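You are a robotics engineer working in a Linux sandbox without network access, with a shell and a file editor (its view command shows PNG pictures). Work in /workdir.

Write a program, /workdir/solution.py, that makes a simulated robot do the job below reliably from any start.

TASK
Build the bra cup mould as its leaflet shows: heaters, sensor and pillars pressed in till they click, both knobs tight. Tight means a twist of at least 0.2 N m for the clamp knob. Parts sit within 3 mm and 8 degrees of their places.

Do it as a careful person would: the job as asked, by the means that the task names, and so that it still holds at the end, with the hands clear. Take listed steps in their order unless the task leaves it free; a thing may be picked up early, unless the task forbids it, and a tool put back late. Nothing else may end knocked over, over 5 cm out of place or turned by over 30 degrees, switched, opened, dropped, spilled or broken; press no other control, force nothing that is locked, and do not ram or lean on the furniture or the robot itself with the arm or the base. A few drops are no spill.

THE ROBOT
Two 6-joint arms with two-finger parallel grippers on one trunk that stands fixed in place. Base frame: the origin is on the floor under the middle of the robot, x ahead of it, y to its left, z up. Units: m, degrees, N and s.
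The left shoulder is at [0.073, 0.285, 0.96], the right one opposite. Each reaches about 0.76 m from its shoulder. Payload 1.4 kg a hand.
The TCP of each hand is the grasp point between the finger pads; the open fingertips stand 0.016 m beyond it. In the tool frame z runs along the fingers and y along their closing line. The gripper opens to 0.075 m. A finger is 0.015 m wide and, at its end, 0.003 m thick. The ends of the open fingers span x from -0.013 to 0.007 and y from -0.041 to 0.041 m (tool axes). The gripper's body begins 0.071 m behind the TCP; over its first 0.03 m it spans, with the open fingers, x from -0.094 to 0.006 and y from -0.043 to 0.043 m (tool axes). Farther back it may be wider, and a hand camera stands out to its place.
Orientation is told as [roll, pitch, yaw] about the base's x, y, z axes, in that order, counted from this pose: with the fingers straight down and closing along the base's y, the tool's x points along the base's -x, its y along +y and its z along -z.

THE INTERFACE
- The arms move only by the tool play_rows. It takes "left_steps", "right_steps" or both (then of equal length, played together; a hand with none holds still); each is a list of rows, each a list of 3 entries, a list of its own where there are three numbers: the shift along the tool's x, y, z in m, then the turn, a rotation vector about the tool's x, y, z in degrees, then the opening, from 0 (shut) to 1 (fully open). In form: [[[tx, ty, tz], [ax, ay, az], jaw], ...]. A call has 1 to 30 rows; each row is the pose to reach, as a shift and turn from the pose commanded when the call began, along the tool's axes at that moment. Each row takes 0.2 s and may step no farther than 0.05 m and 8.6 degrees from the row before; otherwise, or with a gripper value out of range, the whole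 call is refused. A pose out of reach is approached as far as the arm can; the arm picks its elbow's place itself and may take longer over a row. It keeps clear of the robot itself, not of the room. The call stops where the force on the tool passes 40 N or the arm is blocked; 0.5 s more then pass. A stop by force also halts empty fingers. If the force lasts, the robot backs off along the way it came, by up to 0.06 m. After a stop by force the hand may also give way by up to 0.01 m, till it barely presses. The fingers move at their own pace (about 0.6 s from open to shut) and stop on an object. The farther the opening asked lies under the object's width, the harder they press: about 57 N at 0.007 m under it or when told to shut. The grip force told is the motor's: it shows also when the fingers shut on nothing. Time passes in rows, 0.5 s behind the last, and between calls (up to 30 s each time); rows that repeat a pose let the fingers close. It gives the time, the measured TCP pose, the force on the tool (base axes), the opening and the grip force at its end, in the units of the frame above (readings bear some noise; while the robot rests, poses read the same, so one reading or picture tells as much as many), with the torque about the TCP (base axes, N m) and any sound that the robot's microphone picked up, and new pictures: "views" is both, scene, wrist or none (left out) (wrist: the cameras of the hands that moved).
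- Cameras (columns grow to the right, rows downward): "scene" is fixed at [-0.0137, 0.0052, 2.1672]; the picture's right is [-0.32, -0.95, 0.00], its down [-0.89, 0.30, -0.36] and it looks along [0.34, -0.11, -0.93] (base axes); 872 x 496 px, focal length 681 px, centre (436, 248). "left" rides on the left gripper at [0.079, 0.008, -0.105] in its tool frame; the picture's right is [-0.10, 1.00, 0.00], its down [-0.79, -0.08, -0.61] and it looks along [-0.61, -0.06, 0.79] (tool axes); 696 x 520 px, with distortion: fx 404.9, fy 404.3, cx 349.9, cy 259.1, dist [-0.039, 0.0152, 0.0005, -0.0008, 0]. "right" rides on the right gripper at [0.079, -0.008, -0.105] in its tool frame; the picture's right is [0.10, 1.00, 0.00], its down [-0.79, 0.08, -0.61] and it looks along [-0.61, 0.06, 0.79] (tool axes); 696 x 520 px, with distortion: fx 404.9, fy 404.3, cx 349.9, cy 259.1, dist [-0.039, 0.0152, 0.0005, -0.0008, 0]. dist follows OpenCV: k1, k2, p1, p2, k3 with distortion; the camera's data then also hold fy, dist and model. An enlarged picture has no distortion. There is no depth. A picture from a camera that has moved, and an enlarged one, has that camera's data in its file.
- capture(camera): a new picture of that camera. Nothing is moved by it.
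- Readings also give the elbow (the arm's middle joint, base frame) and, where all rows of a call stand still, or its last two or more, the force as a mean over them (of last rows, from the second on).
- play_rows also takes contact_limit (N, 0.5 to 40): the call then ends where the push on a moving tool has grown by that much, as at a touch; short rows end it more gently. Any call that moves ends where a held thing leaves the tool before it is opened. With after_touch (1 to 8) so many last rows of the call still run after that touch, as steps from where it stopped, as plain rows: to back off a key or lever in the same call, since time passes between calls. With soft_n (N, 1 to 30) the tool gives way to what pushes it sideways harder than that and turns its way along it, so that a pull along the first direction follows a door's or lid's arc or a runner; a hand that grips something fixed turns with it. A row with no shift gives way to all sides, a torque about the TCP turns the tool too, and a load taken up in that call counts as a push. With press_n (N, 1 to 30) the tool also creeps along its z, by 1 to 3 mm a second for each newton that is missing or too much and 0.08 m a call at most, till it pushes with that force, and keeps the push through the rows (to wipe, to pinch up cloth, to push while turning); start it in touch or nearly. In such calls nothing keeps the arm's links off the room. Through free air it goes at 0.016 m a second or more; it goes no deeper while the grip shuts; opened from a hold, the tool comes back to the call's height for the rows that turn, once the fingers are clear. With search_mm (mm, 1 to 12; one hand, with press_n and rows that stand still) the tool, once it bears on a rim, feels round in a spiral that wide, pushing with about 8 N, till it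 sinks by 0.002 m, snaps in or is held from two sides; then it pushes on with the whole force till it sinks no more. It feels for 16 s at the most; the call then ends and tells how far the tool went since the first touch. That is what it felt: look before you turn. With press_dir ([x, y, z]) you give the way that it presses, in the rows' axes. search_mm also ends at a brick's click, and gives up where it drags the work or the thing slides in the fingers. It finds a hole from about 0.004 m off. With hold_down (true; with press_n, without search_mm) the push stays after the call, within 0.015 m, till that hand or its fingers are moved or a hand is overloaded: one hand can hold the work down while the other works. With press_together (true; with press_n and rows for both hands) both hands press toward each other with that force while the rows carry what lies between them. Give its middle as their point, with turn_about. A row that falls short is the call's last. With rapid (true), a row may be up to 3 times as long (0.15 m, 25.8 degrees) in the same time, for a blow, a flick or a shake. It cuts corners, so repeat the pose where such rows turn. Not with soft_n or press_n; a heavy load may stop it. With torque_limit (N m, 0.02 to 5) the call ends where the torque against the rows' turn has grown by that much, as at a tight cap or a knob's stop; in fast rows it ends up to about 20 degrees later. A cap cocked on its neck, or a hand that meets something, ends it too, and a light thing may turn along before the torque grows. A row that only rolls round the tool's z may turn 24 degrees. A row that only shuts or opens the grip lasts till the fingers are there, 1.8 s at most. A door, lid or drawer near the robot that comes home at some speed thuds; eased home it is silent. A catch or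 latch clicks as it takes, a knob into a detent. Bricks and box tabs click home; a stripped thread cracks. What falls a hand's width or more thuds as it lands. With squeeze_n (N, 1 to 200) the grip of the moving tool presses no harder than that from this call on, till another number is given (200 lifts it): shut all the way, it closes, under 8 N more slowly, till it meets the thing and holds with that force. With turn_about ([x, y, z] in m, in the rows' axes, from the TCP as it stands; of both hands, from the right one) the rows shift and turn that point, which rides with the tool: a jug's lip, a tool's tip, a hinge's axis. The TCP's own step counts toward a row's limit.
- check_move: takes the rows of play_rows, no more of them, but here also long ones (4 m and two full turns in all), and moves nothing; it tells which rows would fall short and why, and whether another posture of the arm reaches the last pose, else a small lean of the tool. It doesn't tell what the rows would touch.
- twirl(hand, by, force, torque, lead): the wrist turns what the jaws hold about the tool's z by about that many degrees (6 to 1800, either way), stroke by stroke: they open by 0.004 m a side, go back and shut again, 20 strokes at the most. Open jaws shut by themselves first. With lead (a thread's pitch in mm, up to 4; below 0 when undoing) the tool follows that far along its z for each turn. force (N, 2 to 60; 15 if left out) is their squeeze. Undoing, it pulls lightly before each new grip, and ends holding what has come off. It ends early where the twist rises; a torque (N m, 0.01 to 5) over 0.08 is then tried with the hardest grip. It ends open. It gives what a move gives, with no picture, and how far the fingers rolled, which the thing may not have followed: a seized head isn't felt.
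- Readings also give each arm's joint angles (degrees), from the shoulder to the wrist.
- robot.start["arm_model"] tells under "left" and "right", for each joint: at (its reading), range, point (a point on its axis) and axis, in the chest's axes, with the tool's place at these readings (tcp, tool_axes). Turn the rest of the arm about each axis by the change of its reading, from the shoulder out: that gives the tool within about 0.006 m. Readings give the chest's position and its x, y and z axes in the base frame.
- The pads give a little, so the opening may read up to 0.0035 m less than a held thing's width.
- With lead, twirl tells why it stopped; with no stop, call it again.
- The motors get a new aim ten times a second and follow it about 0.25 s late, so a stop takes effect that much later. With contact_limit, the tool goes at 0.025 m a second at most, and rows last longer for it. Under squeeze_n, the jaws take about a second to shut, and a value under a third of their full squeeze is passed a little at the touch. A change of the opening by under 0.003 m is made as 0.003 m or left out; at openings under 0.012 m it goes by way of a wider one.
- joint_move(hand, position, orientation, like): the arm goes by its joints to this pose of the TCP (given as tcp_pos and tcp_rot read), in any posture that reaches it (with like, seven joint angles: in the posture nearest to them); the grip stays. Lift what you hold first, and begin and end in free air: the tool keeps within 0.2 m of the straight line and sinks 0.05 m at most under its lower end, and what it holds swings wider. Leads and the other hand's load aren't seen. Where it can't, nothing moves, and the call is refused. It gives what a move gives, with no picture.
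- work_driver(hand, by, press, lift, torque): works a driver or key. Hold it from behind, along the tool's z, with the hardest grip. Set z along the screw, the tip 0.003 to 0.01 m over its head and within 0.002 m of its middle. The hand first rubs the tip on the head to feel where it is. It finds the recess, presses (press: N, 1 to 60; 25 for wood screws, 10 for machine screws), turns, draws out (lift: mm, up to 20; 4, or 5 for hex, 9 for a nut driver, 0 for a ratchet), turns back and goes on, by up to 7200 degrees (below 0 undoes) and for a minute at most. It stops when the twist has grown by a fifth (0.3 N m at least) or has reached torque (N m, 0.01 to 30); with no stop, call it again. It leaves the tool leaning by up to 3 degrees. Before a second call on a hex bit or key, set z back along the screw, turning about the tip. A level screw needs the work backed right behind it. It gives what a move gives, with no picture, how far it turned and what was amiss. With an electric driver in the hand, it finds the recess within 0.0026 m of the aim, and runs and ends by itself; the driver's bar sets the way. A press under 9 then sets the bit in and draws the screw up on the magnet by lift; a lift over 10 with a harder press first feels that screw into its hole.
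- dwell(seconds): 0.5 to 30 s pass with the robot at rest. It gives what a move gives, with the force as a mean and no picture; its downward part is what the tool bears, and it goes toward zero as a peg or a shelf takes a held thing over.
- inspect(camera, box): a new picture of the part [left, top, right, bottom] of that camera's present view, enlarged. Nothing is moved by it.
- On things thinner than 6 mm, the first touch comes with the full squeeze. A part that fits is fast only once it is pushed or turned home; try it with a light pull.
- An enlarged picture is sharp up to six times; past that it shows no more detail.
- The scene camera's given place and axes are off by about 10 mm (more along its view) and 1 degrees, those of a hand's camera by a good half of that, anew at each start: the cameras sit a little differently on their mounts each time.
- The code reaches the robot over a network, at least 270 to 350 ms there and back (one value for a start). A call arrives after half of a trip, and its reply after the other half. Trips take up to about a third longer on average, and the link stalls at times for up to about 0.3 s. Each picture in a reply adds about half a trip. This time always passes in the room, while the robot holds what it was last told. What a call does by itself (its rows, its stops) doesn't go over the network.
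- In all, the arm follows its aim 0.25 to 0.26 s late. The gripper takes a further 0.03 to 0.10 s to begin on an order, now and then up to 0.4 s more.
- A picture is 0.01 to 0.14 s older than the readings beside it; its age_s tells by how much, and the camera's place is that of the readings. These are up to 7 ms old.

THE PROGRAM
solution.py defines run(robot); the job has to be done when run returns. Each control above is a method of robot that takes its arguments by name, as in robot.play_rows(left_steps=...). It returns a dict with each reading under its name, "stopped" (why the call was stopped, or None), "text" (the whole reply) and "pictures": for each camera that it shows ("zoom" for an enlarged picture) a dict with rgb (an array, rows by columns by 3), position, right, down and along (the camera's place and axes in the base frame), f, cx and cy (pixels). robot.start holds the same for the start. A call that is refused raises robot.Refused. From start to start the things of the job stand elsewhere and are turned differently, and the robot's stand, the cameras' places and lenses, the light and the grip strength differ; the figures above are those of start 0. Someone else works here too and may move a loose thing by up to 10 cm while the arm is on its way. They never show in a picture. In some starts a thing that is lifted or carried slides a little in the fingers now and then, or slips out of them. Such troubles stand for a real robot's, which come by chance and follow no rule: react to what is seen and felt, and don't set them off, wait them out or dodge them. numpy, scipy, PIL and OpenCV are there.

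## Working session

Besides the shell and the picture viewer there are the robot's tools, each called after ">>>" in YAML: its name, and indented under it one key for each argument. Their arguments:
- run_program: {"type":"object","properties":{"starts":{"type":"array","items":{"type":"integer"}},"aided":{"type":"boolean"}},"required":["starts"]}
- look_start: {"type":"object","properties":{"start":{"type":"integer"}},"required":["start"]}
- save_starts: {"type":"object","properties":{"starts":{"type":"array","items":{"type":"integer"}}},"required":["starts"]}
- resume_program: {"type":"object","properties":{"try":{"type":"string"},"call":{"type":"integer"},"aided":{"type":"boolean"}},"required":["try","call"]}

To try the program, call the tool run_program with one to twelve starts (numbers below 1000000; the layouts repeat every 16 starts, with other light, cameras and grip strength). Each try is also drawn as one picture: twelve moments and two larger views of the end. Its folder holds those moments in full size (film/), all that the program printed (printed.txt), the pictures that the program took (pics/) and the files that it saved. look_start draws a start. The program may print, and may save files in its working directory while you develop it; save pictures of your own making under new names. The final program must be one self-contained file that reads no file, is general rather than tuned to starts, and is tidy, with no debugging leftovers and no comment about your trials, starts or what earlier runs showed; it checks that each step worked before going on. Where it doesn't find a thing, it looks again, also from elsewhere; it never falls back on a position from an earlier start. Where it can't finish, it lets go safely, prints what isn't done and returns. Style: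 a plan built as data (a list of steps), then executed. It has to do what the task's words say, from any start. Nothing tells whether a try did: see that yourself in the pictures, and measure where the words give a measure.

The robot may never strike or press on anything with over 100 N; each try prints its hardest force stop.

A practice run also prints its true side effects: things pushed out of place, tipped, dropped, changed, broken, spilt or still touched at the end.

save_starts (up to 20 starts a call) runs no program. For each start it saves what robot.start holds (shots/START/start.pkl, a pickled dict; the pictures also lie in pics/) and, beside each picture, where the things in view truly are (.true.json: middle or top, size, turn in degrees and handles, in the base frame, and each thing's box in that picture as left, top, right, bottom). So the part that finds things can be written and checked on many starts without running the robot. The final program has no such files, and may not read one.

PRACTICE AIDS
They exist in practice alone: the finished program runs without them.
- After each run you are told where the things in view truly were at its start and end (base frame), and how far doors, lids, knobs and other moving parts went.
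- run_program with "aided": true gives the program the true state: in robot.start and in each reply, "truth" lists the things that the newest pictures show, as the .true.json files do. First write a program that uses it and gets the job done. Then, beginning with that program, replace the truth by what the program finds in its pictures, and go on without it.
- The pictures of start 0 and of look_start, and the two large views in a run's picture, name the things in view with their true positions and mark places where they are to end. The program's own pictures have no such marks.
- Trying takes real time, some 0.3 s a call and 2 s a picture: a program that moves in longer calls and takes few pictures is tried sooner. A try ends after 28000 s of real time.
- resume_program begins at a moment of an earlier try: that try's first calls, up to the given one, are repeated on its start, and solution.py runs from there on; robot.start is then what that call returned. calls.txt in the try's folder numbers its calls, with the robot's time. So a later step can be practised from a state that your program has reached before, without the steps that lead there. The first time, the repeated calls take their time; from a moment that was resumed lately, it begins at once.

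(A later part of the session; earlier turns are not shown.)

```bash
cd /workdir; cat dev/src/70_planning.py dev/src/82_room.py
```

```text
# ------------------------------------------------------------------ choosing grasps

BACK = shift(z=-0.055)
HOVER = 0.022
LEG_COST = 2.5
NO_ZONE = np.zeros((0, 4))


def zone_gaps(solids, zone):
    """How far each ball of a zone is from some solids."""
    return solids.distance(zone[:, :3]) - zone[:, 3]


def within_reach(bench, spots):
    """Which spots of the table lie near an arm, and not behind the plate or the rack."""
    walls = sum((rack.solids for rack in bench.loose(RACK)), bench.mould.solids)
    eyes = [np.r_[arm.base[:2, 3], TABLE + 0.01] for arm in bench.arms]
    return np.any([(np.linalg.norm(spots - eye, axis=1) < 0.58) & ~walls.hide(spots + 0.01 * Z, eye) for eye in eyes], 0)


def free_places(bench, thing, keep_off=NO_ZONE, hosts=()):
    """Places where a thing may be put down for a while: bare spots of the table, and free holes."""
    kind, spots, rest = thing.kind, bench.spots, thing.kind.rests[0]
    others, low = bench.solids([thing]), keep_off[keep_off[:, 2] - keep_off[:, 3] < TABLE + 0.06]
    flawed = (bench.bare <= 0) & (thing.solids.distance(spots) > 0.025)
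    gaps = np.min([others.distance(spots + 0.012 * Z, 0.1), others.distance(spots + 0.05 * Z, 0.1),
                   cKDTree(low[:, :2]).query(spots[:, :2])[0] - 0.005,
                   cKDTree(spots[flawed & (bench.on_table(spots, 0.02) | kind.round)]).query(spots)[0] + 0.015], 0)
    middles = spots[bench.on_table(spots, 0.033) & ~flawed & within_reach(bench, spots) & (gaps > 0.02)]
    headings = np.arange(0, 360 if kind.round else 180, 30 if rest[1] else 360 if kind.round else 10) * DEG
    poses = shift(*middles.T)[:, None] @ rot("z", headings)
    hull = np.unique(np.round(apply(rest_pose(*rest), skin(kind.shape.solids, 0.03))[:, :2], 2), axis=0)
    room = gaps[cKDTree(spots).query(apply(poses, np.c_[hull, np.zeros(len(hull))]))[1]].min(2)
    room[room <= 0.012] = 0
    places = []
    while room.size and room.max() > 0.012:
        best = np.minimum(room, 0.06).mean(1).argmax()
        for T, gap in zip(poses[best], room[best]):
            may_roll_off = rest[1] and not bench.on_table(apply(T, np.outer([-0.1, 0.1], Y))).all()
            if gap > 0.012:
                places.append(Place(T @ rest_pose(*rest), cost=2 * np.exp(-gap / 0.02) + 1.5 * may_roll_off + 4 * (kind is PILLAR)))
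        room[np.linalg.norm(middles - middles[best], axis=1) < 0.1 - 0.3 * kind.size] = 0
    for host in [*bench.loose(RACK), *bench.loose(DIE_RACK), *hosts]:
        if (host.kind, kind) in SEATS:
            places += [replace(seat, cost=0.8) for seat in bench.seats(host, kind)
                       if np.all(zone_gaps(kind.shape.solids.at(seat.pose), keep_off) > 5 * MM)]
    return places


def sunk_depth(thing):
    """How far a thing has to be lifted till it is free of what it may sit in."""
    return SEATS[thing.host.kind, thing.kind][2] * MM + 2 * MM if thing.host else 0.02 * (thing.kind is DIE)


def stations(tools, depth):
    """The tool's poses at a place, drawn back from it, and lifted off it."""
    return np.array([tools, tools @ BACK, raised(tools, depth + HOVER)])


def reach_costs(arm, tools, depths):
    """What it costs an arm to work with its tool at these poses, whatever stands round them."""
    costs = np.full(tools.shape[:-2], np.inf)
    tilt = np.arccos(np.clip(-tools[..., 2, 2], -1, 1))
    corners = np.c_[arm.given_mount[:3, 3], (0, 0.008, 0.012), (0, -0.008, 0.012), (-0.093, 0.02, -0.051), (-0.093, -0.02, -0.051)]
    hopeful = ((tilt < 63 * DEG) & (tools[..., 2, 3] + np.min(tools[..., 2, :3] @ corners, -1) > TABLE)
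               & (np.linalg.norm(tools[..., :2, 3] - arm.base[:2, 3], axis=-1) < 0.76))
    depths = np.broadcast_to(depths, costs.shape)[hopeful]
    room = arm.room(arm.solve(stations(tools[hopeful], depths))).min(0)
    flat_view = np.maximum(0, (tools[hopeful] @ arm.mount)[:, 2, 2] + 0.5)
    costs[hopeful] = np.where(room > 3 * DEG, np.exp(-room / (8 * DEG)) + np.where(depths > 0, 1.0, 0.3)
                              * ((tilt[hopeful] / (45 * DEG)) ** 2 + flat_view), np.inf)
    return costs


def room_costs(bench, arm, thing, grasp, tools, depth, margin=1.5 * MM):
    """What it costs to work with the tool at these poses among all that stands there."""
    costs = reach_costs(arm, tools, depth)
    balls = hand_balls(arm, grasp.opening)
    costs[np.min(tools[:, 2, :3] @ balls[:, :3].T - balls[:, 3], 1) + tools[:, 2, 3] < TABLE - 2.7 * MM + margin] = np.inf
    hopeful = np.flatnonzero(np.isfinite(costs))
    if len(hopeful):
        tools = tools[hopeful]
        poses = np.r_[stations(tools, depth), [tools @ shift(z=-0.025), raised(tools, depth / 2 + 0.008)]]
        gaps = clearance(arm, arm.solve(poses.reshape(-1, 4, 4)), bench.obstacles(arm, [thing]), balls).reshape(len(poses), -1).min(0)
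        costs[hopeful] += np.where(gaps > margin - 0.7 * MM, 2.5 * np.exp(-np.maximum(gaps, 0) / (3.5 * MM)), np.inf)
    return costs


def makeshift_grasps(bench, thing, count=5000):
    """A few grasps, drawn by chance, that just get hold of a small thing where it is awkward to reach."""
    kind, axis, lying = thing.kind, thing.pose[:3, 2], abs(thing.pose[2, 2]) < 0.5
    heading, tilt, roll = bench.chance.uniform([-180, 0, -32], [180, 60, 32], (count, 3)).T * DEG
    tools = tool_axes(heading, tilt, roll * lying)
    along, climbs = np.abs(tools[:, :3, 1] @ axis), np.abs(tools[:, 2, :3]).T
    widths = 2 * kind.radius * np.sqrt(1 - along ** 2) + kind.length * along
    openings = np.round(widths + bench.chance.choice([9 * MM, 14 * MM], count), 3)
    spots = np.where(along > 0.8, kind.length / 2, kind.middle) if lying else kind.length / 2 + np.sign(axis[2]) * (kind.length / 2 - 5 * MM)
    points = thing.pose[:3, 3] + np.outer(spots * np.ones(count), axis)
    bites = np.minimum((points[:, 2] - TABLE - 6 * MM * climbs[0] - (openings / 2 + 3 * MM) * climbs[1] + 2 * MM * climbs[1]) / climbs[2], 6 * MM)
    tools = shift(*points.T) @ tools @ shift(-1 * MM, 0, bites - 16 * MM)
    fees = 1 + 3 * climbs[1] + 2 * along * np.sqrt(1 - along ** 2) - 100 * bites
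    grasps = []
    for arm in bench.arms:
        costs = np.where((bites > 0) & (openings < FULL_OPENING), fees + reach_costs(arm, tools, 0.0), np.inf)
        hopeful = np.flatnonzero(np.isfinite(costs))
        for k in hopeful[np.argsort(costs[hopeful] + bench.chance.uniform(0, 1, len(hopeful)))][:200]:
            grasp = Grasp(inverse(thing.pose) @ tools[k], widths[k], openings[k], fees[k] + 1, firm=False)
            if len(grasps) < 12 and np.isfinite(room_costs(bench, arm, thing, grasp, tools[k, None], 0.0)[0]):
                grasps.append(grasp)
    return grasps


@dataclass
class Leg:
    """The first carry on a thing's way to one of some goals.

    stands tell the whole way: for each taking and each putting the arm, the grasp and the place.
    """
    thing: Thing
    goals: list
    stands: list
    spin: np.ndarray
    cost: float

    def __post_init__(self):
        self.arm, self.grasp, self.place = self.stands[1]
        self.last = len(self.stands) == 2

    def zones(self):
        """For each stand, balls that fill the room which the hand and the thing need there."""
        for number, (arm, grasp, place) in enumerate(self.stands):
            balls = hand_balls(arm, grasp.opening)
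            load = skin(self.thing.kind.shape.solids.at(place.pose)) if number else np.zeros((0, 3))
            yield np.vstack([np.c_[apply(T, balls[:, :3]), balls[:, 3]] for T in stations(place.tool(grasp), place.depth)]
                            + [np.c_[load, np.zeros(len(load))]])


def plan_leg(bench, thing, goals, stops=(), makeshifts=()):
    """The first leg of the cheapest way that takes a thing to one of the goals, perhaps by way of stops."""
    kind, grasps = thing.kind, [*thing.kind.grasps, *makeshifts]
    places = [Place(thing.pose, sunk_depth(thing)), *goals, *stops]
    poses, depths, fees = (np.array([getattr(place, name) for place in places]) for name in ("pose", "depth", "cost"))
    tools = poses[:, None, None] @ (kind.spins @ np.array([grasp.pose for grasp in grasps])[:, None])
    ways = list(itertools.product(bench.arms, grasps))
    costs = np.concatenate([reach_costs(arm, tools, depths[:, None, None]) for arm in bench.arms], 1)
    costs[np.ix_((np.abs(poses[:, 2, 2] - poses[0, 2, 2]) > 0.5) | (depths > 0), [not grasp.firm for _, grasp in ways])] = np.inf
    way_fees = LEG_COST + np.array([grasp.cost for _, grasp in ways])
    is_goal = np.array([False] + [True] * len(goals) + [False] * len(stops))
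    checked = set()
    for _ in range(600):
        best, ahead = costs.min(2), np.where(is_goal, 0.0, np.inf)
        for _ in range(4):
            arrival = best + (ahead + fees)[:, None]
            departure = best + arrival[1:].min(0) + way_fees
            ahead = np.where(is_goal, 0.0, departure.min(1))
        if not np.isfinite(ahead[0]):
            return None
        chain, at = [], 0
        while not is_goal[at] and len(chain) < 8:
            way = departure[at].argmin()
            chain += [(at, way), (at := 1 + arrival[1:, way].argmin(), way)]
        if checked.issuperset(chain):
            log("plan", kind.name, round(ahead[0], 1), len(checked), " ".join(f"{at}{ways[w][0].side[0]}{w % len(grasps)}:{best[at, w]:.1f}" for at, w in chain))  # dev
            spins = [kind.spins[costs[link].argmin()] for link in chain]
            stands = [(*ways[way], places[at].spun(spin)) for (at, way), spin in zip(chain, spins)]
            return Leg(thing, goals, stands, spins[0], ahead[0])
        for at, way in set(chain) - checked:
            costs[at, way] = room_costs(bench, ways[way][0], thing, ways[way][1], tools[at, way % len(grasps)], depths[at])
            checked.add((at, way))
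    return None


def cheapest(legs):
    return min(filter(None, legs), key=lambda leg: leg.cost, default=None)


def plan_carry(bench, things, goals):
    """The first leg that takes one of the things toward a goal: straight there, unless that is awkward."""
    leg = cheapest(plan_leg(bench, thing, goals) for thing in things if goals)
    if goals and (leg is None or leg.cost > 2 * LEG_COST + 1.5):
        hosts = [bench.mould] if goals[0].host is bench.mould and things[0].kind in SNAPS else []
        stops = {thing: free_places(bench, thing, hosts=hosts) for thing in things}
        leg = cheapest(plan_leg(bench, thing, goals, stops[thing]) for thing in things)
        if leg is None:
            leg = cheapest(plan_leg(bench, thing, goals, stops[thing], makeshift_grasps(bench, thing))
                           for thing in things if thing.kind.small and not thing.host)
    return leg
# ------------------------------------------------------------------ making room


def move(bench, things, choices, keep_off=NO_ZONE, depth=0):
    """Take one of the things to a goal, by way of stops and making room where needed; give that thing.

    choices gives lists of goals, the best list first.
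    """
    for _ in range(12):
        leg = next(filter(None, (plan_carry(bench, things, goals) for goals in choices())), None)
        if leg is None and depth < 3:
            leg = make_room(bench, things, choices, keep_off, depth)
        elif leg is None:
            break
        if leg:
            things = [leg.thing]
            if carry(bench, leg):
                return leg.thing
    raise Trouble(f"the {things[0].kind.name} does not get to its place")


def move_aside(bench, thing, keep_off=NO_ZONE, depth=0):
    move(bench, [thing], lambda: [free_places(bench, thing, keep_off)], keep_off, depth)


def make_room(bench, things, choices, keep_off, depth):
    """Shift one thing that bars the way, a small one rather than a large one; where none does, give the leg."""
    parts = [thing for thing in bench.things if thing.kind in PARTS and not (thing.placed or thing.done)]
    small, racks = [part for part in parts if part.kind.small], bench.loose(RACK)
    for movable in (small, small + racks, parts + racks):
        legs = []
        for thing in things:
            with bench.supposing([other for other in movable if other not in (thing, thing.host)]):
                legs.append(plan_carry(bench, [thing], choices()[-1]))
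        leg = cheapest(legs)
        if leg:
            break
    else:
        raise Trouble(f"no grasp takes a {things[0].kind.name} to its place")
    zones, others = list(leg.zones()), [other for other in movable if other not in (leg.thing, leg.thing.host)]
    keep_off = np.vstack([keep_off, *zones])
    for zone in zones:
        gaps = {other: zone_gaps(other.solids, zone).min() for other in others}
        log("room", leg.thing.kind.name, {o.kind.name + str(k): round(g / MM) for k, (o, g) in enumerate(gaps.items()) if g < 6 * MM})  # dev
        if any(gaps.get(rack, 1.0) < 2 * MM for rack in racks):
            return shift_rack(bench, racks[0], zone, keep_off, depth)
        if min(gaps.values(), default=1.0) < 2 * MM:
            return move_aside(bench, min(gaps, key=gaps.get), keep_off, depth + 1)
    return leg


def dragged(T, point, way):
    """The pose in which the rack ends when a point of it is led along a way."""
    for step in [way / 8] * 8:
        lever = (point - T[:3, 3]) * [1, 1, 0]
        T = shift(*point + step) @ rot("z", np.cross(lever, step)[2] / (0.07 ** 2 + lever @ lever)) @ shift(*-point) @ T
        point = point + step
    return T


def shift_rack(bench, rack, zone, keep_off, depth):
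    """Drag the rack out of a zone by one of its pillars, so little that it stays at its place."""
    small = [thing for thing in bench.things if thing.kind.small and not thing.host]
    fixed, hull = bench.solids([rack, *bench.guests(rack), *small]), skin(RACK.shape.solids, 0.012)
    least = min(fixed.distance(apply(rack.pose, hull)).min(), 4 * MM)
    options = []
    for pillar in bench.guests(rack):
        for heading, length in itertools.product(np.arange(0, 360, 30) * DEG, (0.02, 0.032, 0.045, 0.06, 0.075)):
            way = length * np.array([np.cos(heading), np.sin(heading), 0])
            T = dragged(rack.pose, pillar.middle, way)
            off, sweep = difference(T, bench.rack_home), apply(between(rack.pose, T, 3), hull).reshape(-1, 3)
            if (pillar.kind is PILLAR and np.linalg.norm(off[:2]) < 0.038 and abs(off[5]) < 20 * DEG
                    and fixed.distance(sweep).min() >= least):
                gap = min(zone_gaps(RACK.shape.solids.at(T), zone).min(), 0.015)
                swept = [thing for thing in small if thing.solids.distance(sweep).min()
                         < min(6 * MM, thing.solids.distance(apply(rack.pose, hull)).min() - MM)]
                options.append((gap - 0.003 * len(swept) - 0.05 * length, gap, pillar, way, swept, sweep))
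    for _, gap, pillar, way, swept, sweep in sorted(options, key=lambda option: -option[0])[:12]:
        with bench.supposing(set(bench.guests(rack)) - {pillar}):
            arrives = plan_leg(bench, pillar, [Place(raised(shift(*way) @ pillar.pose, 0.0))])
        leg = arrives and plan_leg(bench, pillar, [Place(pillar.pose)])
        if leg and gap > zone_gaps(rack.solids, zone).min() + MM:
            log("drag", (way / MM).round(), "gap", round(gap / MM, 1), "swept", len(swept))  # dev
            for thing in swept:
                move_aside(bench, thing, np.r_[keep_off, np.c_[sweep, np.zeros(len(sweep))]], depth + 1)
            return drag(bench, leg, way)
    raise Trouble("the rack can not be shifted out of the way")


def drag(bench, leg, way):
    """Lead a pillar along a way while it stands in the rack, and look where the rack has got to."""
    leg = approach(bench, leg)
    arm, rack, start = leg.arm, leg.thing.host, leg.thing.middle
    seize(leg)
    rack.lost, tool = True, arm.tool
    try:
        poses = between(tool, shift(*way) @ tool, int(np.linalg.norm(way) / 0.004))
        arm.push(poses, np.outer(np.ones(len(poses)), 3 * unit(way)))
    finally:
        bench.set_pose(rack, dragged(rack.pose, start, (arm.tool - tool)[:3, 3] * [1, 1, 0]))
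        release(bench, arm, Place(inverse(rack.pose) @ leg.thing.pose, host=rack))
    bench.locate(rack)


def fetch_strays(bench):
    """Fetch the parts that no hand would get at any more once their turn has come."""
    built = []
    for kind in PARTS:
        built += [Thing(kind, seat.pose) for seat in bench.seats(bench.mould, kind)]
        for thing in bench.loose(kind) if kind.small else ():
            with bench.supposing([other for other in bench.things if other.kind.small and other is not thing and not other.done], built):
                easy = (thing.host or any(np.isfinite(room_costs(bench, arm, thing, grasp, thing.pose @ kind.spins @ grasp.pose, 0.0, 5 * MM).min())
                                          for arm in bench.arms for grasp in kind.grasps) or len(makeshift_grasps(bench, thing)) > 10)
            if not easy and thing.merit > SURE:
                log("stray", kind.name, (thing.middle / MM).round())  # dev
                move_aside(bench, thing)
```

```bash
cd /workdir; cat dev/src/80_handling.py
```

```text
# ------------------------------------------------------------------ taking and putting

PECKS = np.array([(0, 0)] * 3 + [(radius * np.cos(2.4 * k), radius * np.sin(2.4 * k))
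                                 for k, radius in enumerate(np.linspace(0.7, 3.2, 21))]) * MM


def approach(bench, leg):
    """Look, and plan anew where needed, till a hand stands right before the thing; give the leg."""
    thing, pictures = leg.thing, []
    for _ in range(5):
        arm, tool = leg.arm, thing.pose @ leg.spin @ leg.grasp.pose
        before = arm.reach(tool @ BACK)
        if pictures:
            bench.travel(arm, [before], leg.grasp.opening)
            pictures.append(bench.look(arm))
        else:
            pictures.append(bench.view(arm, thing.middle, 0.17 + thing.kind.size, like=before))
        if not bench.recheck(thing, pictures):
            thing.lost = True
            raise Trouble(f"the {thing.kind.name} is not where it was")
        tools = thing.pose @ thing.kind.spins @ leg.grasp.pose
        changes = np.linalg.norm(difference(tools, tool) * np.repeat([1, 0.03], 3), axis=1)
        nearest = changes.argmin()
        if changes[nearest] > 6 * MM or not np.isfinite(room_costs(bench, arm, thing, leg.grasp, tools[nearest, None], 0.0, 0.0)[0]):
            leg = plan_carry(bench, [thing], leg.goals)
            if leg is None:
                raise Trouble(f"no grasp takes the {thing.kind.name} to its place")
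        else:
            leg.spin = thing.kind.spins[nearest]
            if len(pictures) > 1:
                return leg
    raise Trouble(f"the {thing.kind.name} does not show plainly")


def seize(leg):
    """Close the fingers on a thing that lies before the hand."""
    thing, arm, grasp = leg.thing, leg.arm, leg.grasp
    tool = thing.pose @ leg.spin @ grasp.pose
    near_table = lowest(arm, arm.solve(tool), hand_balls(arm, grasp.opening)) < TABLE + 3 * MM
    arm.settle(tool @ shift(z=-0.025), 2.5 * MM)
    arm.line(raised(tool, -0.5 * MM * near_table), 0.006, learn=not near_table)
    if arm.miss(tool) > 2 * MM:
        arm.line(raised(tool, -0.5 * MM * near_table), learn=False)
    off = difference(inverse(arm.tool) @ tool @ inverse(grasp.pose), inverse(grasp.pose))
    log("seize", thing.kind.name, arm.side, "miss", mm(difference(inverse(tool) @ arm.tool, np.eye(4))), "tilt", round(np.arccos(-tool[2, 2]) / DEG))  # dev
    arm.grasp = grasp
    if arm.miss(tool) > 7 * MM:
        thing.lost = True
        raise Trouble(f"the hand does not get to the {thing.kind.name}")
    width = arm.grip(0, squeeze_n=thing.kind.squeeze if grasp.firm else 15)
    if abs(width - grasp.width + 1 * MM) > 3.5 * MM if grasp.firm else width < 4 * MM:
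        thing.lost = True
        raise Trouble(f"the fingers missed the {thing.kind.name}")
    arm.held, arm.grasp = thing, replace(grasp, pose=inverse(moved(inverse(grasp.pose), off * [1, 0, 1, 0, 1, 0])), width=width)


def holds(arm):
    return arm.held is not None and arm.width > 0.45 * min(arm.grasp.width, 16 * MM)


def check_hold(arm):
    if not holds(arm):
        raise Trouble(f"the {arm.held.kind.name} has slipped out")


def held_pose(arm):
    return arm.tool @ inverse(arm.grasp.pose)


def lift(arm):
    thing, arm.loaded = arm.held, True
    height = sunk_depth(thing) + HOVER
    thing.host, thing.placed = None, False
    arm.line(raised(arm.tool, height), 0.006)
    check_hold(arm)


def sight_held(arm, picture):
    """Correct the held thing's pose in the hand by a picture; where it has slid, seek it farther off."""
    kind, tool, start = arm.held.kind, arm.tool, held_pose(arm)
    shape, picture = (SPRING_SHADOW, picture.blue_things()) if kind is SPRING else (kind.shape, picture)
    pads = tool @ shift(z=8 * MM) @ rot("y", -34 * DEG)
    slack, mask = ([2, 0.7, 0.5], [0.5, 1, 0.5]) if kind.small else ([3, 2, 3], [3, 3, 3]), None
    leans, depths, rolls = np.arange(-30, 31, 5 if kind is DIE else 3), np.arange(-8, 9, 4), np.arange(-18, 19, 6) if kind is DIE else [0]
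    end_on = kind.small and abs(start[:3, 2] @ pads[:3, 2]) > 0.85
    if end_on or kind is SPRING:
        # A coil, or a part seen from its end, shows neither its lean nor its depth.
        slack, leans, depths = ([2, 0.7, 0.05], [0.05] * 3), [0], [0]
    if end_on and kind is not SPRING:
        mask = box((-0.03, 0), (-0.03, 0.03), (-0.022, -0.02)).at(pose(start[:3, 3] + kind.length * start[:3, 2], pads[:3, :3]))

    def fitted(T):
        twists = freedom(*slack, pads[:3, :3])
        twists[:3, 3:] = np.cross(twists[3:, 3:].T, T[:3, 3] - pads[:3, 3]).T
        return fit_outline([picture], shape, T, twists, (3 if kind.small else 6) * MM, mask)

    fit = fitted(start)
    if fit.support < 0.65:
        x, y, z = np.multiply(grid(rolls, leans, rolls), DEG)
        poses = pads @ rot("x", x) @ rot("y", y) @ rot("z", z) @ inverse(pads) @ start
        offsets = np.stack(grid(np.arange(-8, 9, 2), [0], depths), 1) * MM @ pads[:3, :3].T
        rival = max((fitted(T) for _, T in search_outline([picture], shape, poses, offsets, 2 * MM, 5)), key=lambda fit: fit.merit)
        fit = rival if rival.support > max(fit.support + 0.15, 0.6) and rival.merit > fit.merit else fit
    log("held", kind.name, round(fit.support, 2), fit.count, mm(difference(inverse(tool) @ fit.pose, inverse(arm.grasp.pose))))  # dev
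    if fit.support > 0.45:
        arm.grasp = replace(arm.grasp, pose=inverse(fit.pose) @ tool)


def lookout(bench, arm, place):
    """A posture over a place; a pin is held a little aside there, so that it does not hide its hole."""
    over = place.tool(arm.grasp, place.depth + HOVER)
    if place.host and arm.held.kind in SNAPS:
        q = arm.solve(over @ shift(y=np.array([-0.014, 0.014])))
        q = q[arm.room(q) > DEG]
        gaps = clearance(arm, q, bench.obstacles(arm), laden_balls(arm, arm.width))
        if np.any(gaps > 5 * MM):
            return q[gaps.argmax()]
    return arm.reach(over)


def take_aim(bench, arm, place):
    """Look at the held thing and at its seat."""
    check_hold(arm)
    picture = bench.look(arm)
    sight_held(arm, picture)
    if place.host and not bench.place_host(place.host, picture, arm.held.kind.shape.solids.at(held_pose(arm))):
        place.host.lost = True
        raise Trouble(f"the {place.host.kind.name} is not where it was")


def bring(bench, arm, place):
    """Carry the held thing to just over a place; give that place, spun to suit the hand."""
    thing = arm.held
    for attempt in range(4):
        costs = room_costs(bench, arm, thing, arm.grasp, place.pose @ thing.kind.spins @ arm.grasp.pose, place.depth, 0.0)
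        if attempt and np.isfinite(costs[0]) and arm.miss(place.tool(arm.grasp, place.depth + HOVER)) < 22 * MM:
            return place
        if not np.isfinite(costs.min()):
            break
        place = place.spun(thing.kind.spins[costs.argmin()])
        bench.travel(arm, [lookout(bench, arm, place)])
        if arm.grasp.firm:
            take_aim(bench, arm, place)
    raise Trouble(f"the {thing.kind.name} can not be brought to its place as it is held")


def height_over(arm, place):
    """How far the held thing still is over its place."""
    return held_pose(arm)[2, 3] - place.pose[2, 3]


def insert(bench, arm, place):
    """Peck with the held thing round its seat till it goes in.

    A picture leaves the seat's distance in doubt. The height at which a peck meets the rim settles it.
    """
    drift, touches = np.zeros(2), []
    for count, offset in enumerate(PECKS):
        if count % 8 == 7:
            arm.line(arm.base @ forward(lookout(bench, arm, place)))
            take_aim(bench, arm, place)
        mouth = raised(place.pose, place.depth)
        if count % 8 == 7 or not count:
            arm.line(raised(mouth, 14 * MM) @ arm.grasp.pose)
        if touches:
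            sight = mouth[:3, 3] - (mouth @ arm.grasp.pose @ arm.mount)[:3, 3]
            sight = np.r_[sight[:2] * 0.7 * arm.held.kind.round / min(sight[2], -0.05), 1.0]
            mouth = shift(*sight * np.clip(np.percentile(touches[-6:], 70) - mouth[2, 3], -3 * MM, 3 * MM)) @ mouth
        aim = shift(*offset - drift) @ mouth @ arm.grasp.pose
        arm.line(raised(aim, 7 * MM), learn=not count)
        for depths, forces, least in (([-3, 0, 3, 4], [0, 0, 1, 3], 2.0 * MM), ([7, 10, 10], [4, 7, 8], min(0.55 * place.depth, 4.3 * MM))):
            arm.push([raised(aim, -depth * MM) for depth in depths], np.outer(forces, -Z))
            check_hold(arm)
            off = (held_pose(arm) - mouth)[:3, 3]
            log("peck", count, (off / MM).round(1), "drift", (drift / MM).round(1))  # dev
            if -off[2] < least:
                break
        else:
            return
        touches.append(held_pose(arm)[2, 3])
        drift = np.clip(drift + (off[:2] - offset) / min(count + 3, 6), -4 * MM, 4 * MM)
        arm.push(between(arm.tool, raised(arm.tool, 7 * MM - off[2]), 2), np.zeros((2, 3)))
    raise Trouble(f"the {arm.held.kind.name} does not find its seat")


def lower(arm, place, force):
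    """Take the held thing straight down to its place, and lean on it there."""
    height = max(height_over(arm, place), 0.0) + 1.5 * MM
    count = int(height / (4 * MM)) + 1
    poses = between(arm.tool, raised(arm.tool, -height), count)
    arm.push(np.r_[poses, poses[-1:]], np.outer(np.full(count + 1, force), -Z))


def lay(arm, place):
    """Take the held thing down to the table without leaning on it, for that would set it rolling."""
    arm.line(place.tool(arm.grasp, 8 * MM))
    for _ in range(3):
        arm.line(raised(arm.tool, 0.5 * MM - height_over(arm, place)), 0.004, learn=False)
        if height_over(arm, place) < 2.5 * MM:
            break


def press(arm, forces):
    """Push down in ever harder pulses till something clicks; tell whether it did.

    A hard push takes the command so far from the tool that the robot may call it a block and end it.
    """
    for force in forces:
        if "snap" not in arm.heard:
            pulse = np.r_[np.linspace(7, force, 4), force, np.linspace(force, 4, 4)]
            with contextlib.suppress(Trouble):
                arm.push([arm.tool] * len(pulse), np.outer(pulse, -Z))
            log("press", force, arm.heard, arm.reply["stopped"], (arm.tool[:3, 3] / MM).round(1))  # dev
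    return "snap" in arm.heard


def release(bench, arm, place=None):
    """Open the fingers and draw the hand back."""
    thing = arm.held
    arm.relax()
    if thing:
        bench.set_pose(thing, place.pose if place else held_pose(arm))
        thing.host = place and place.host
    arm.held = None
    arm.grip(arm.grasp.opening, squeeze_n=200)
    arm.line(arm.tool @ BACK, 0.008)


def put(bench, arm, place, for_good=False):
    """Bring the held thing to a place and leave it there; a pin that is to stay is pressed in."""
    thing = arm.held
    place = bring(bench, arm, place)
    arm.heard = ""
    try:
        if place.host:
            insert(bench, arm, place)
            lower(arm, place, 4.0)
        else:
            lay(arm, place)
    except Trouble:
        if "snap" not in arm.heard:
            arm.line(raised(arm.tool, max(0.0, place.depth + HOVER - height_over(arm, place))))
            raise
    if place.host is bench.mould:
        thing.done = thing.kind in SNAPS and press(arm, (12, 18, 23, 27) * for_good)
        thing.placed = for_good or thing.done
    log("put", thing.kind.name, "height", round(height_over(arm, place) / MM, 1), "heard", arm.heard)  # dev
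    release(bench, arm, place)


def carry(bench, leg):
    """Do a first leg, or a better one once the thing shows plainly; tell whether it ended at a goal."""
    leg = approach(bench, leg)
    seize(leg)
    lift(leg.arm)
    put(bench, leg.arm, leg.place, leg.last)
    return leg.last or leg.thing.done


def set_down(bench, arm):
    """Put the held thing down somewhere safe: as it rests, or else just as it is held."""
    thing = arm.held
    sight_held(arm, bench.look(arm))
    places = free_places(bench, thing)
    resting = len(places)
    turned = pose([0, 0, 0], held_pose(arm)[:3, :3])
    drop = -apply(turned @ arm.grasp.pose, laden_balls(arm, arm.grasp.opening)[:, :3])[:, 2].min() + 4 * MM
    spots = np.unique([(place.pose @ shift(z=thing.kind.middle))[:2, 3].round(3) for place in places if not place.host], axis=0)
    places += [Place(shift(*spot, TABLE + drop) @ rot("z", heading * DEG) @ turned, cost=6.0)
               for spot in spots for heading in range(0, 360, 30)]
    tools = np.array([place.pose @ thing.kind.spins @ arm.grasp.pose for place in places])
    costs = reach_costs(arm, tools, np.array([[place.depth] for place in places])).min(1) + [place.cost for place in places]
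    for k in np.argsort(costs + bench.chance.uniform(0, 1, len(costs)))[:np.isfinite(costs).sum()]:
        if np.isfinite(room_costs(bench, arm, thing, arm.grasp, tools[k], places[k].depth).min()):
            put(bench, arm, places[k])
            thing.lost = k >= resting
            return
    raise Trouble(f"there is no room to put the {thing.kind.name} down")


def press_home(bench, thing):
    """Press a pin that stands in its hole with the shut fingertips; tell whether it clicked."""
    top = thing.pose @ shift(z=thing.kind.length)
    options = []
    for arm, lean in itertools.product(bench.arms, range(-30, 51, 10)):
        tips = Grasp(tool_axes(0, lean * DEG) @ shift(-1.5 * MM - 5 * MM * np.sign(lean), 0, -16 * MM), 0.0, 0.0)
        tools = top @ thing.kind.spins @ tips.pose
        costs = room_costs(bench, arm, thing, tips, tools, 5 * MM) + bench.chance.uniform(0, 0.3)
        options.append((costs.min(), arm, tools[costs.argmin()]))
    cost, arm, tool = min(options, key=lambda option: option[0])
    if not np.isfinite(cost):
        raise Trouble(f"no hand gets at the {thing.kind.name} to press it")
    tool = inverse(thing.pose) @ tool
    bench.travel(arm, [arm.reach(raised(thing.pose @ tool, 27 * MM))], 0.0)
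    bench.place_host(bench.mould, bench.look(arm))
    tool = thing.pose @ tool
    arm.heard = ""
    arm.line(raised(tool, 12 * MM))
    arm.settle(raised(tool, 5 * MM))
    arm.push([raised(tool, 2 * MM), tool], np.outer([1, 4], -Z))
    clicked = press(arm, (16, 24, 30, 36))
    log("pressed", thing.kind.name, clicked, mm(difference(arm.tool, tool)))  # dev
    arm.relax()
    arm.line(raised(tool, 27 * MM))
    return clicked
```

```bash
cd /workdir; cat dev/src/85_knobs.py dev/src/90_plan.py dev/devtail.py dev/build.py dev/x.sh dev/exp19.py; cat dev/explib.py
```

```text
# ------------------------------------------------------------------ turning the knobs


PITCH = 1.25 * MM
TIGHT = 0.3  # by how much the twist has to grow, in N m


def swing(bench, arm, knob, grasp):
    """The tool's poses, seen from a knob, through which a grasp has room to turn it clockwise."""
    tools = rot("z", -np.arange(0, 720, 6) * DEG) @ grasp.pose
    q = arm.solve(flat(knob.pose, FRAME_TOP) @ tools)
    balls = hand_balls(arm, grasp.opening)
    free = arm.room(q) > 6 * DEG
    free[free] = clearance(arm, q[free], bench.obstacles(arm, [knob]), balls[balls[:, 2] < -0.01]) > 3 * MM
    runs = np.split(np.arange(len(q)), np.flatnonzero(np.diff(free)) + 1)
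    return tools[max((run for run in runs if free[run[0]]), key=len, default=[])]


def plan_strokes(bench, knob):
    """The arm and grasp that turn a knob best, and the tool's poses of one stroke."""
    options = []
    for arm, grasp in itertools.product(bench.arms, KNOB.grasps):
        tools = swing(bench, arm, knob, grasp)[1:-1]
        tools = tools[max(0, len(tools) - 24) // 2:][:24]
        if len(tools) > 3:
            cost = room_costs(bench, arm, knob, grasp, knob.pose @ tools[None, len(tools) // 2], 0.0)[0]
            options.append((cost + grasp.cost + 60 / len(tools) + bench.chance.uniform(0, 0.3), arm, grasp, tools))
    if not options or not np.isfinite(min(option[0] for option in options)):
        raise Trouble("no hand has room to turn the knob")
    return min(options, key=lambda option: option[0])[1:]


def knob_gap(bench, arm, knob):
    """Look how far a knob still is over the frame."""
    picture = bench.look(arm)
    bench.place_host(bench.mould, picture)
    fit = fit_outline([picture], KNOB.shape, knob.pose, freedom([0.7, 0.7, 2], [0.1] * 3), 3 * MM, bench.solids([knob, bench.mould]))
    if fit.support > 0.45:
        knob.pose = raised(knob.pose, fit.pose[2, 3] - knob.pose[2, 3])
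    log("knob", round(fit.support, 2), round((inverse(bench.mould.pose) @ knob.pose)[2, 3] / MM, 1))  # dev
    return (inverse(bench.mould.pose) @ knob.pose)[2, 3] - (FRAME_TOP - PLATE_TOP)


def tighten(bench, knob):
    """Turn a knob stroke by stroke till it is down and tight; the squeeze limits the twist."""
    arm, grasp, tools = plan_strokes(bench, knob)
    middle, turns = len(tools) // 2, (len(tools) - 1) * 6 / 360
    arm.grasp = grasp
    bench.travel(arm, [arm.reach(knob.pose @ tools[middle] @ BACK)], grasp.opening)
    gap = knob_gap(bench, arm, knob)
    arm.line(knob.pose @ tools[middle], 0.008)
    twists, squeeze = [], 30
    for stroke in range(int(12 / turns)):
        arm.follow(arm.reach(knob.pose @ tools[len(tools) if stroke else middle::-1]), learn=False)
        if abs(arm.grip(0, squeeze_n=squeeze) - grasp.width) > 6 * MM:
            raise Trouble("the fingers missed the knob")
        arm.push(knob.pose @ tools, np.outer(np.full(len(tools), 2), -Z))
        twists.append(arm.reply[arm.side + "_torque"][2])
        log("stroke", stroke, arm.side, len(tools), squeeze, arm.width, twists[-1], arm.heard)  # dev
        arm.grip(grasp.opening)
        advance = np.clip(gap, 0, turns * PITCH)
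        knob.pose, gap = raised(knob.pose, -advance), gap - advance
        grown = np.array(twists[-2:]) - min(np.median(twists), 0.15)
        tight = stroke > 0 and grown.min() > TIGHT
        if tight or stroke % 8 == 7:
            gap = knob_gap(bench, arm, knob)
        if tight and gap < 3.5 * MM:
            break
        if stroke > 0 and 0.5 * TIGHT < grown.min() and grown[-1] <= TIGHT:
            squeeze += 8
    arm.follow(arm.reach(knob.pose @ tools[:middle - 1:-1]), learn=False)
    arm.line(arm.tool @ BACK, 0.008)
    return tight and gap < 3.5 * MM
# ------------------------------------------------------------------ the job


def get_ready(bench):
    """Find the plate, and by it learn each arm's errors and where the leaflet and the table stand."""
    for arm in bench.arms[::-1]:
        arm.resync()
        bench.fold(arm)
    if not bench.mould:
        bench.find_plate(bench.arms[0])
    bench.find_leaflet([picture for arm in bench.arms for picture in bench.calibrate(arm)])


def candidates(bench, kind):
    """The parts of a kind that may be taken next, first those on the plate; a missing one is looked for."""
    for _ in range(2):
        things = bench.loose(kind)
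        astray = [thing for thing in things if np.all(np.abs(apply(inverse(bench.mould.pose), thing.middle[None])[0, :2]) < [0.08, 0.138])]
        if things:
            return astray or [thing for thing in things if thing.merit > SURE] or things
        bench.search(kind, bench.mould.middle)
    raise Trouble(f"no {kind.name} is in sight")


def seat_choices(bench, kind):
    """The free seats of a kind in the mould: the farthest alone, then all."""
    seats = sorted(bench.seats(bench.mould, kind), key=lambda seat: -np.linalg.norm((seat.pose - bench.arms[0].base)[:2, 3]))
    return [seats[:1], seats][:len(seats)]


def shows_seated(bench, thing, picture):
    """Whether a picture shows a part in its seat; where it shows a little off, that is noted."""
    with bench.supposing([thing]):
        seat = inverse(bench.mould.pose) @ thing.pose
        bench.place_host(bench.mould, picture, thing.solids)
    thing.pose, others = bench.mould.pose @ seat, bench.solids([thing])
    if thing.kind is SPRING:
        points = apply(thing.pose, np.outer(np.linspace(0.006, 0.04, 12), Z)) + 0.009 * unit((picture.eye - thing.middle) * [1, 1, 0])
        pixels = picture.project(points)
        pixels = pixels[picture.sees(pixels) & ~(others + picture.screen).hide(points, picture.eye)]
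        log("sits", "spring", len(pixels), picture.sample(picture.blueness, pixels[None]).mean() if len(pixels) else 0)  # dev
        return len(pixels) > 4 and picture.sample(picture.blueness, pixels[None]).mean() > 0.5
    twists = freedom([1, 1, 4], [1, 1, 0.1]) if thing.kind.small else freedom([2, 2, 3], [3, 3, 1])
    fit = fit_outline([picture], thing.kind.shape, thing.pose, twists, 5 * MM, others)
    off = (fit.pose - thing.pose)[:3, :] @ [0, 0, thing.kind.length / 2, 1]
    tilt = angle_between(fit.pose[:3, 2], thing.pose[:3, 2])
    log("sits", thing.kind.name, round(fit.support, 2), fit.count, (off / MM).round(1), round(tilt / DEG, 1))  # dev
    return (fit.support > 0.5 and fit.count > 12 and np.linalg.norm(off[:2]) < 3 * MM and off[2] < (7 if thing.kind.small else 3) * MM
            and tilt < (2 if thing.kind is FRAME else 5) * DEG)


def sits_well(bench, thing):
    """Look whether a part sits in its seat: from where the hand is, then from elsewhere."""
    arm = bench.nearest_arm(thing.middle)
    for attempt in range(4):
        near = not attempt and not bench.folded(arm) and thing.kind is not FRAME
        picture = bench.look(arm) if near else bench.view(arm, thing.middle, 0.14 + thing.kind.size + 0.03 * attempt, attempt / 2)
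        if shows_seated(bench, thing, picture):
            return True
    return False


def fit_part(bench, kind, count):
    """Fit parts of a kind to the mould till so many are done."""
    while bench.fitted(kind) < count:
        thing = next((thing for thing in bench.loose(kind) if thing.placed), None)
        thing = thing or move(bench, candidates(bench, kind), lambda: seat_choices(bench, kind))
        if thing.done:
            continue
        if not sits_well(bench, thing):
            thing.placed, thing.host, thing.lost = False, None, True
            raise Trouble(f"the {kind.name} is not in its seat")
        thing.done = press_home(bench, thing) if kind in SNAPS else tighten(bench, thing) if kind is KNOB else True
        if not thing.done:
            thing.placed = bench.chance.random() < 0.5
            raise Trouble(f"the {kind.name} is not home")
    if count == kind.count:
        bench.things = [thing for thing in bench.things if thing not in bench.loose(kind)]


def withdraw(bench, arm):
    """Open a hand that is close to something, and draw it back the freest way."""
    opening = max(arm.grasp.opening if arm.grasp else 0.0, arm.opening)
    balls, solids = hand_balls(arm, opening), bench.obstacles(arm)
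    arm.relax()
    if clearance(arm, arm.joints[None], solids, balls)[0] < 0.015 or lowest(arm, arm.joints, balls) < TABLE + 0.03:
        arm.grip(opening, squeeze_n=200)
        q = arm.solve(np.array([arm.tool @ BACK, raised(arm.tool, 0.05), raised(arm.tool @ shift(z=-0.02), 0.02)]))
        q = q[arm.room(q) > 0]
        if len(q):
            arm.line(arm.base @ forward(q[np.minimum(clearance(arm, q, solids, balls), 0.008).argmax()]), 0.008)


def free_hands(bench):
    """Leave both hands empty and clear of the work."""
    for arm in bench.arms:
        if holds(arm):
            set_down(bench, arm)
        elif arm.held:
            arm.held.pose, arm.held.lost, arm.held = flat(held_pose(arm), TABLE), True, None
        withdraw(bench, arm)


def recover(bench):
    """After a trouble, free the hands and look for what has gone astray."""
    free_hands(bench)
    for thing in [thing for thing in bench.things if thing.lost]:
        if thing.kind not in PARTS:
            bench.locate(thing)
            continue
        bench.things.remove(thing)
        if bench.missing(thing.kind) > 0:
            bench.search(thing.kind, thing.middle)


def fold_arms(bench):
    for arm in bench.arms:
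        bench.fold(arm)


@dataclass
class Step:
    name: str
    action: callable
    arguments: tuple = ()
    tries: int = 8


PLAN = [Step("find the plate", get_ready, tries=3),
        Step("find the parts", Bench.survey, tries=3),
        Step("fetch the parts that lie out of the way", fetch_strays),
        *(Step(f"fit {kind.name} {number} of {kind.count}", fit_part, (kind, number))
          for kind in PARTS for number in range(1, kind.count + 1)),
        Step("take the hands clear", fold_arms)]


def attempt(bench, step):
    """Do a step, and try again after a trouble; tell whether it was done."""
    for number in range(step.tries):
        try:
            if number:
                recover(bench)
            step.action(bench, *step.arguments)
            return True
        except Trouble as trouble:
            print(f"{step.name}: {trouble}")
            note_trouble(bench, step, trouble)  # dev
    return False


def run(robot):
    bench = Bench(robot)
    for number, step in enumerate(PLAN):
        if not attempt(bench, step):
            for ending in (free_hands, fold_arms):
                with contextlib.suppress(Trouble):
                    ending(bench)
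            print("Not done:", ", ".join(step.name for step in PLAN[number:]))
            return
    print("The mould is built.")
# ---- development aids (never in the final program)
import pickle, os, time, sys, traceback
np.set_printoptions(precision=2, suppress=True, linewidth=200)
def watchdog(seconds):
    import threading, signal
    def bark():
        time.sleep(seconds); print('WATCHDOG', flush=True); os.kill(os.getpid(), signal.SIGINT); time.sleep(10); os._exit(3)
    threading.Thread(target=bark, daemon=True).start()
class Tap:
    """counts and logs calls"""
    def __init__(s, robot, n=0):
        s.robot, s.n, s.start, s.Refused = robot, n, robot.start, robot.Refused
        s.truth = robot.start.get('truth'); s.f = open('log.txt', 'a'); s.t0=time.time()
    def __getattr__(s, name):
        def call(**k):
            r = getattr(s.robot, name)(**k); s.n += 1
            if r.get('truth'): s.truth = r['truth']
            h = k.get('hand') or ('left' if 'left_steps' in k else 'right')
            if 'time' in r:
                extra = ' | '.join(l for l in r['text'].split('\n') if not l.startswith(('left_', 'right_', 'chest', 'time', 'stops so far', 'truth')) and 'joints allow a turn' not in l)[:400]
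                s.f.write(f"   #{s.n} t{r['time']} {name} {h[0]} n{len(k.get(h+'_steps',[]))} p{r[h+'_tcp_pos']} F{r[h+'_wrist_force']} w{r[h+'_width']} g{r[h+'_grasp_force']} {extra}\n")
            else: s.f.write(f"   #{s.n} {name} {k}\n")
            s.f.flush()
            return r
        return call
def log(*a):
    with open('log.txt', 'a') as f: print(*a, file=f)
def mm(twist): return (np.asarray(twist) / np.repeat([MM, DEG], 3)).round(1)
class _P(pickle.Pickler):
    def persistent_id(s, o):
        if isinstance(o, Tap): return 'robot'
        if isinstance(o, type) and globals().get(o.__name__) is o and o.__module__==__name__: return 'g:' + o.__name__
        if type(o).__name__ == 'Kind': return 'g:' + next(k for k, v in globals().items() if v is o)
def dump(obj, name):
    with open(name, 'wb') as f: _P(f).dump(obj)
def undump(name, robot=None):
    class U(pickle.Unpickler):
        def persistent_load(s, i): return robot if i == 'robot' else globals()[i[2:]]
    return U(open(name, 'rb')).load()
def checkpoint(bench, tap):
    dump(bench, f'cp{tap.n}.pkl'); log('CHECKPOINT', tap.n)
def keep(picture, name):
    dump((cv2.imencode('.jpg', picture.rgb, [1, 96])[1], picture.f, picture.centre, picture.place, picture.screen), name + '.pic')
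def unkeep(name):
    j, f, c, place, screen = undump(name)
    return Picture(cv2.imdecode(j, 1), f, c, place).cover(screen)
def overlay(picture, items, name, scale=1, crop=None):
    im = cv2.resize(picture.rgb, None, fx=scale, fy=scale, interpolation=cv2.INTER_CUBIC); allp=[]
    for shape, T in items:
        px = shape.trace(picture, T)[1]; allp.append(px)
        for u in px: cv2.circle(im, tuple(int(v) for v in ((u + 0.5) * scale - 0.5) * 8), 4, (0, 255, 0), -1, cv2.LINE_AA, 3)
    if crop:
        c=np.concatenate(allp); c=((c.min(0)+c.max(0))/2*scale).astype(int); a=np.maximum(c-crop,0); im=im[a[1]:a[1]+2*crop,a[0]:a[0]+2*crop]
    cv2.imwrite(name, im[..., ::-1])

cv2.setNumThreads(1)
def rss():
    import resource
    return resource.getrusage(resource.RUSAGE_SELF).ru_maxrss // 1024
def profiled(f):
    def g(robot):
        import cProfile, pstats
        p = cProfile.Profile(time.process_time)
        try: return p.runcall(f, robot)
        finally: pstats.Stats(p, stream=open('prof.txt', 'w')).sort_stats('cumtime').print_stats(45)
    return g

def upgrade(B):
    if hasattr(B, 'fixtures'):
        f = B.fixtures; B.leaflet = Solids(f.poses[3:], f.halves[3:], f.rounds[3:]); del B.fixtures
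        B.front = (inverse(B.mould.pose) @ B.table)[0, 3] - LEAFLET_SETBACK; B.table = B.mould.pose; B.left_end = 0.5
        for thing in B.loose(FRAME) + B.loose(DIE): B.left_end = max(B.left_end, apply(inverse(B.table), skin(thing.solids))[:, 1].max())
    if not hasattr(B, 'rack_home'):
        B.rack_home = B.loose(RACK)[0].pose if B.loose(RACK) else None
        for t in B.things:
            if t.kind.small and not t.host: t.pose = rested(t.kind, t.pose)
    return B

def note_trouble(B, step, e):
    tap = B.arms[0].robot
    log('TROUBLE', tap.n, step.name, ':', e, '@', '>'.join(f.name for f in traceback.extract_tb(e.__traceback__)[1:])); dump(B, f'end{tap.n}.pkl')
    B.troubles = getattr(B, 'troubles', 0) + 1
    if B.troubles > MAX_TROUBLES: print('TOO MANY'); raise SystemExit
MAX_TROUBLES = 8
_attempt = attempt
def go(B, tap, first=0, last=99):
    for step in PLAN[first:last]:
        if step.action is fit_part and B.fitted(step.arguments[0]) >= step.arguments[1]: continue
        log('STEP', step.name, tap.n, round(time.process_time()))
        if not attempt(B, step): print('FAILED', step.name); return False
        checkpoint(B, tap)
    print('END', tap.n, 'cpu', round(time.process_time()), 'MB', rss()); return True
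import sys,glob
parts=[open(f).read().strip('\n') for f in sorted(glob.glob('/workdir/dev/src/*.py'))]
text='\n\n\n'.join(parts)+'\n'
open('/workdir/dev/core.py','w').write(text)
if len(sys.argv)>1: text+='\n\n'+open('/workdir/dev/devtail.py').read()+'\n\n'+open(sys.argv[1]).read()
open('/workdir/solution.py','w').write(text)
print(len(text.splitlines()),'lines')
#!/bin/bash
cd /workdir && cat dev/explib.py dev/exp$1.py > tmp/e.py && python3 dev/build.py tmp/e.py && python3 -m py_compile solution.py && echo built
def run(robot):
    watchdog(2400)
    tap, B, R, L = resume(robot, 117, '021_start6')
    for t in B.things:
        if t.kind.small and not t.host: t.pose = rested(t.kind, t.pose)
    go(B, tap, 7)
def resume(robot, n, run):
    tap = Tap(robot, n); B = upgrade(undump(f'/workdir/runs/{run}/cp{n}.pkl', tap)); return tap, B, B.arms[0], B.arms[1]
```

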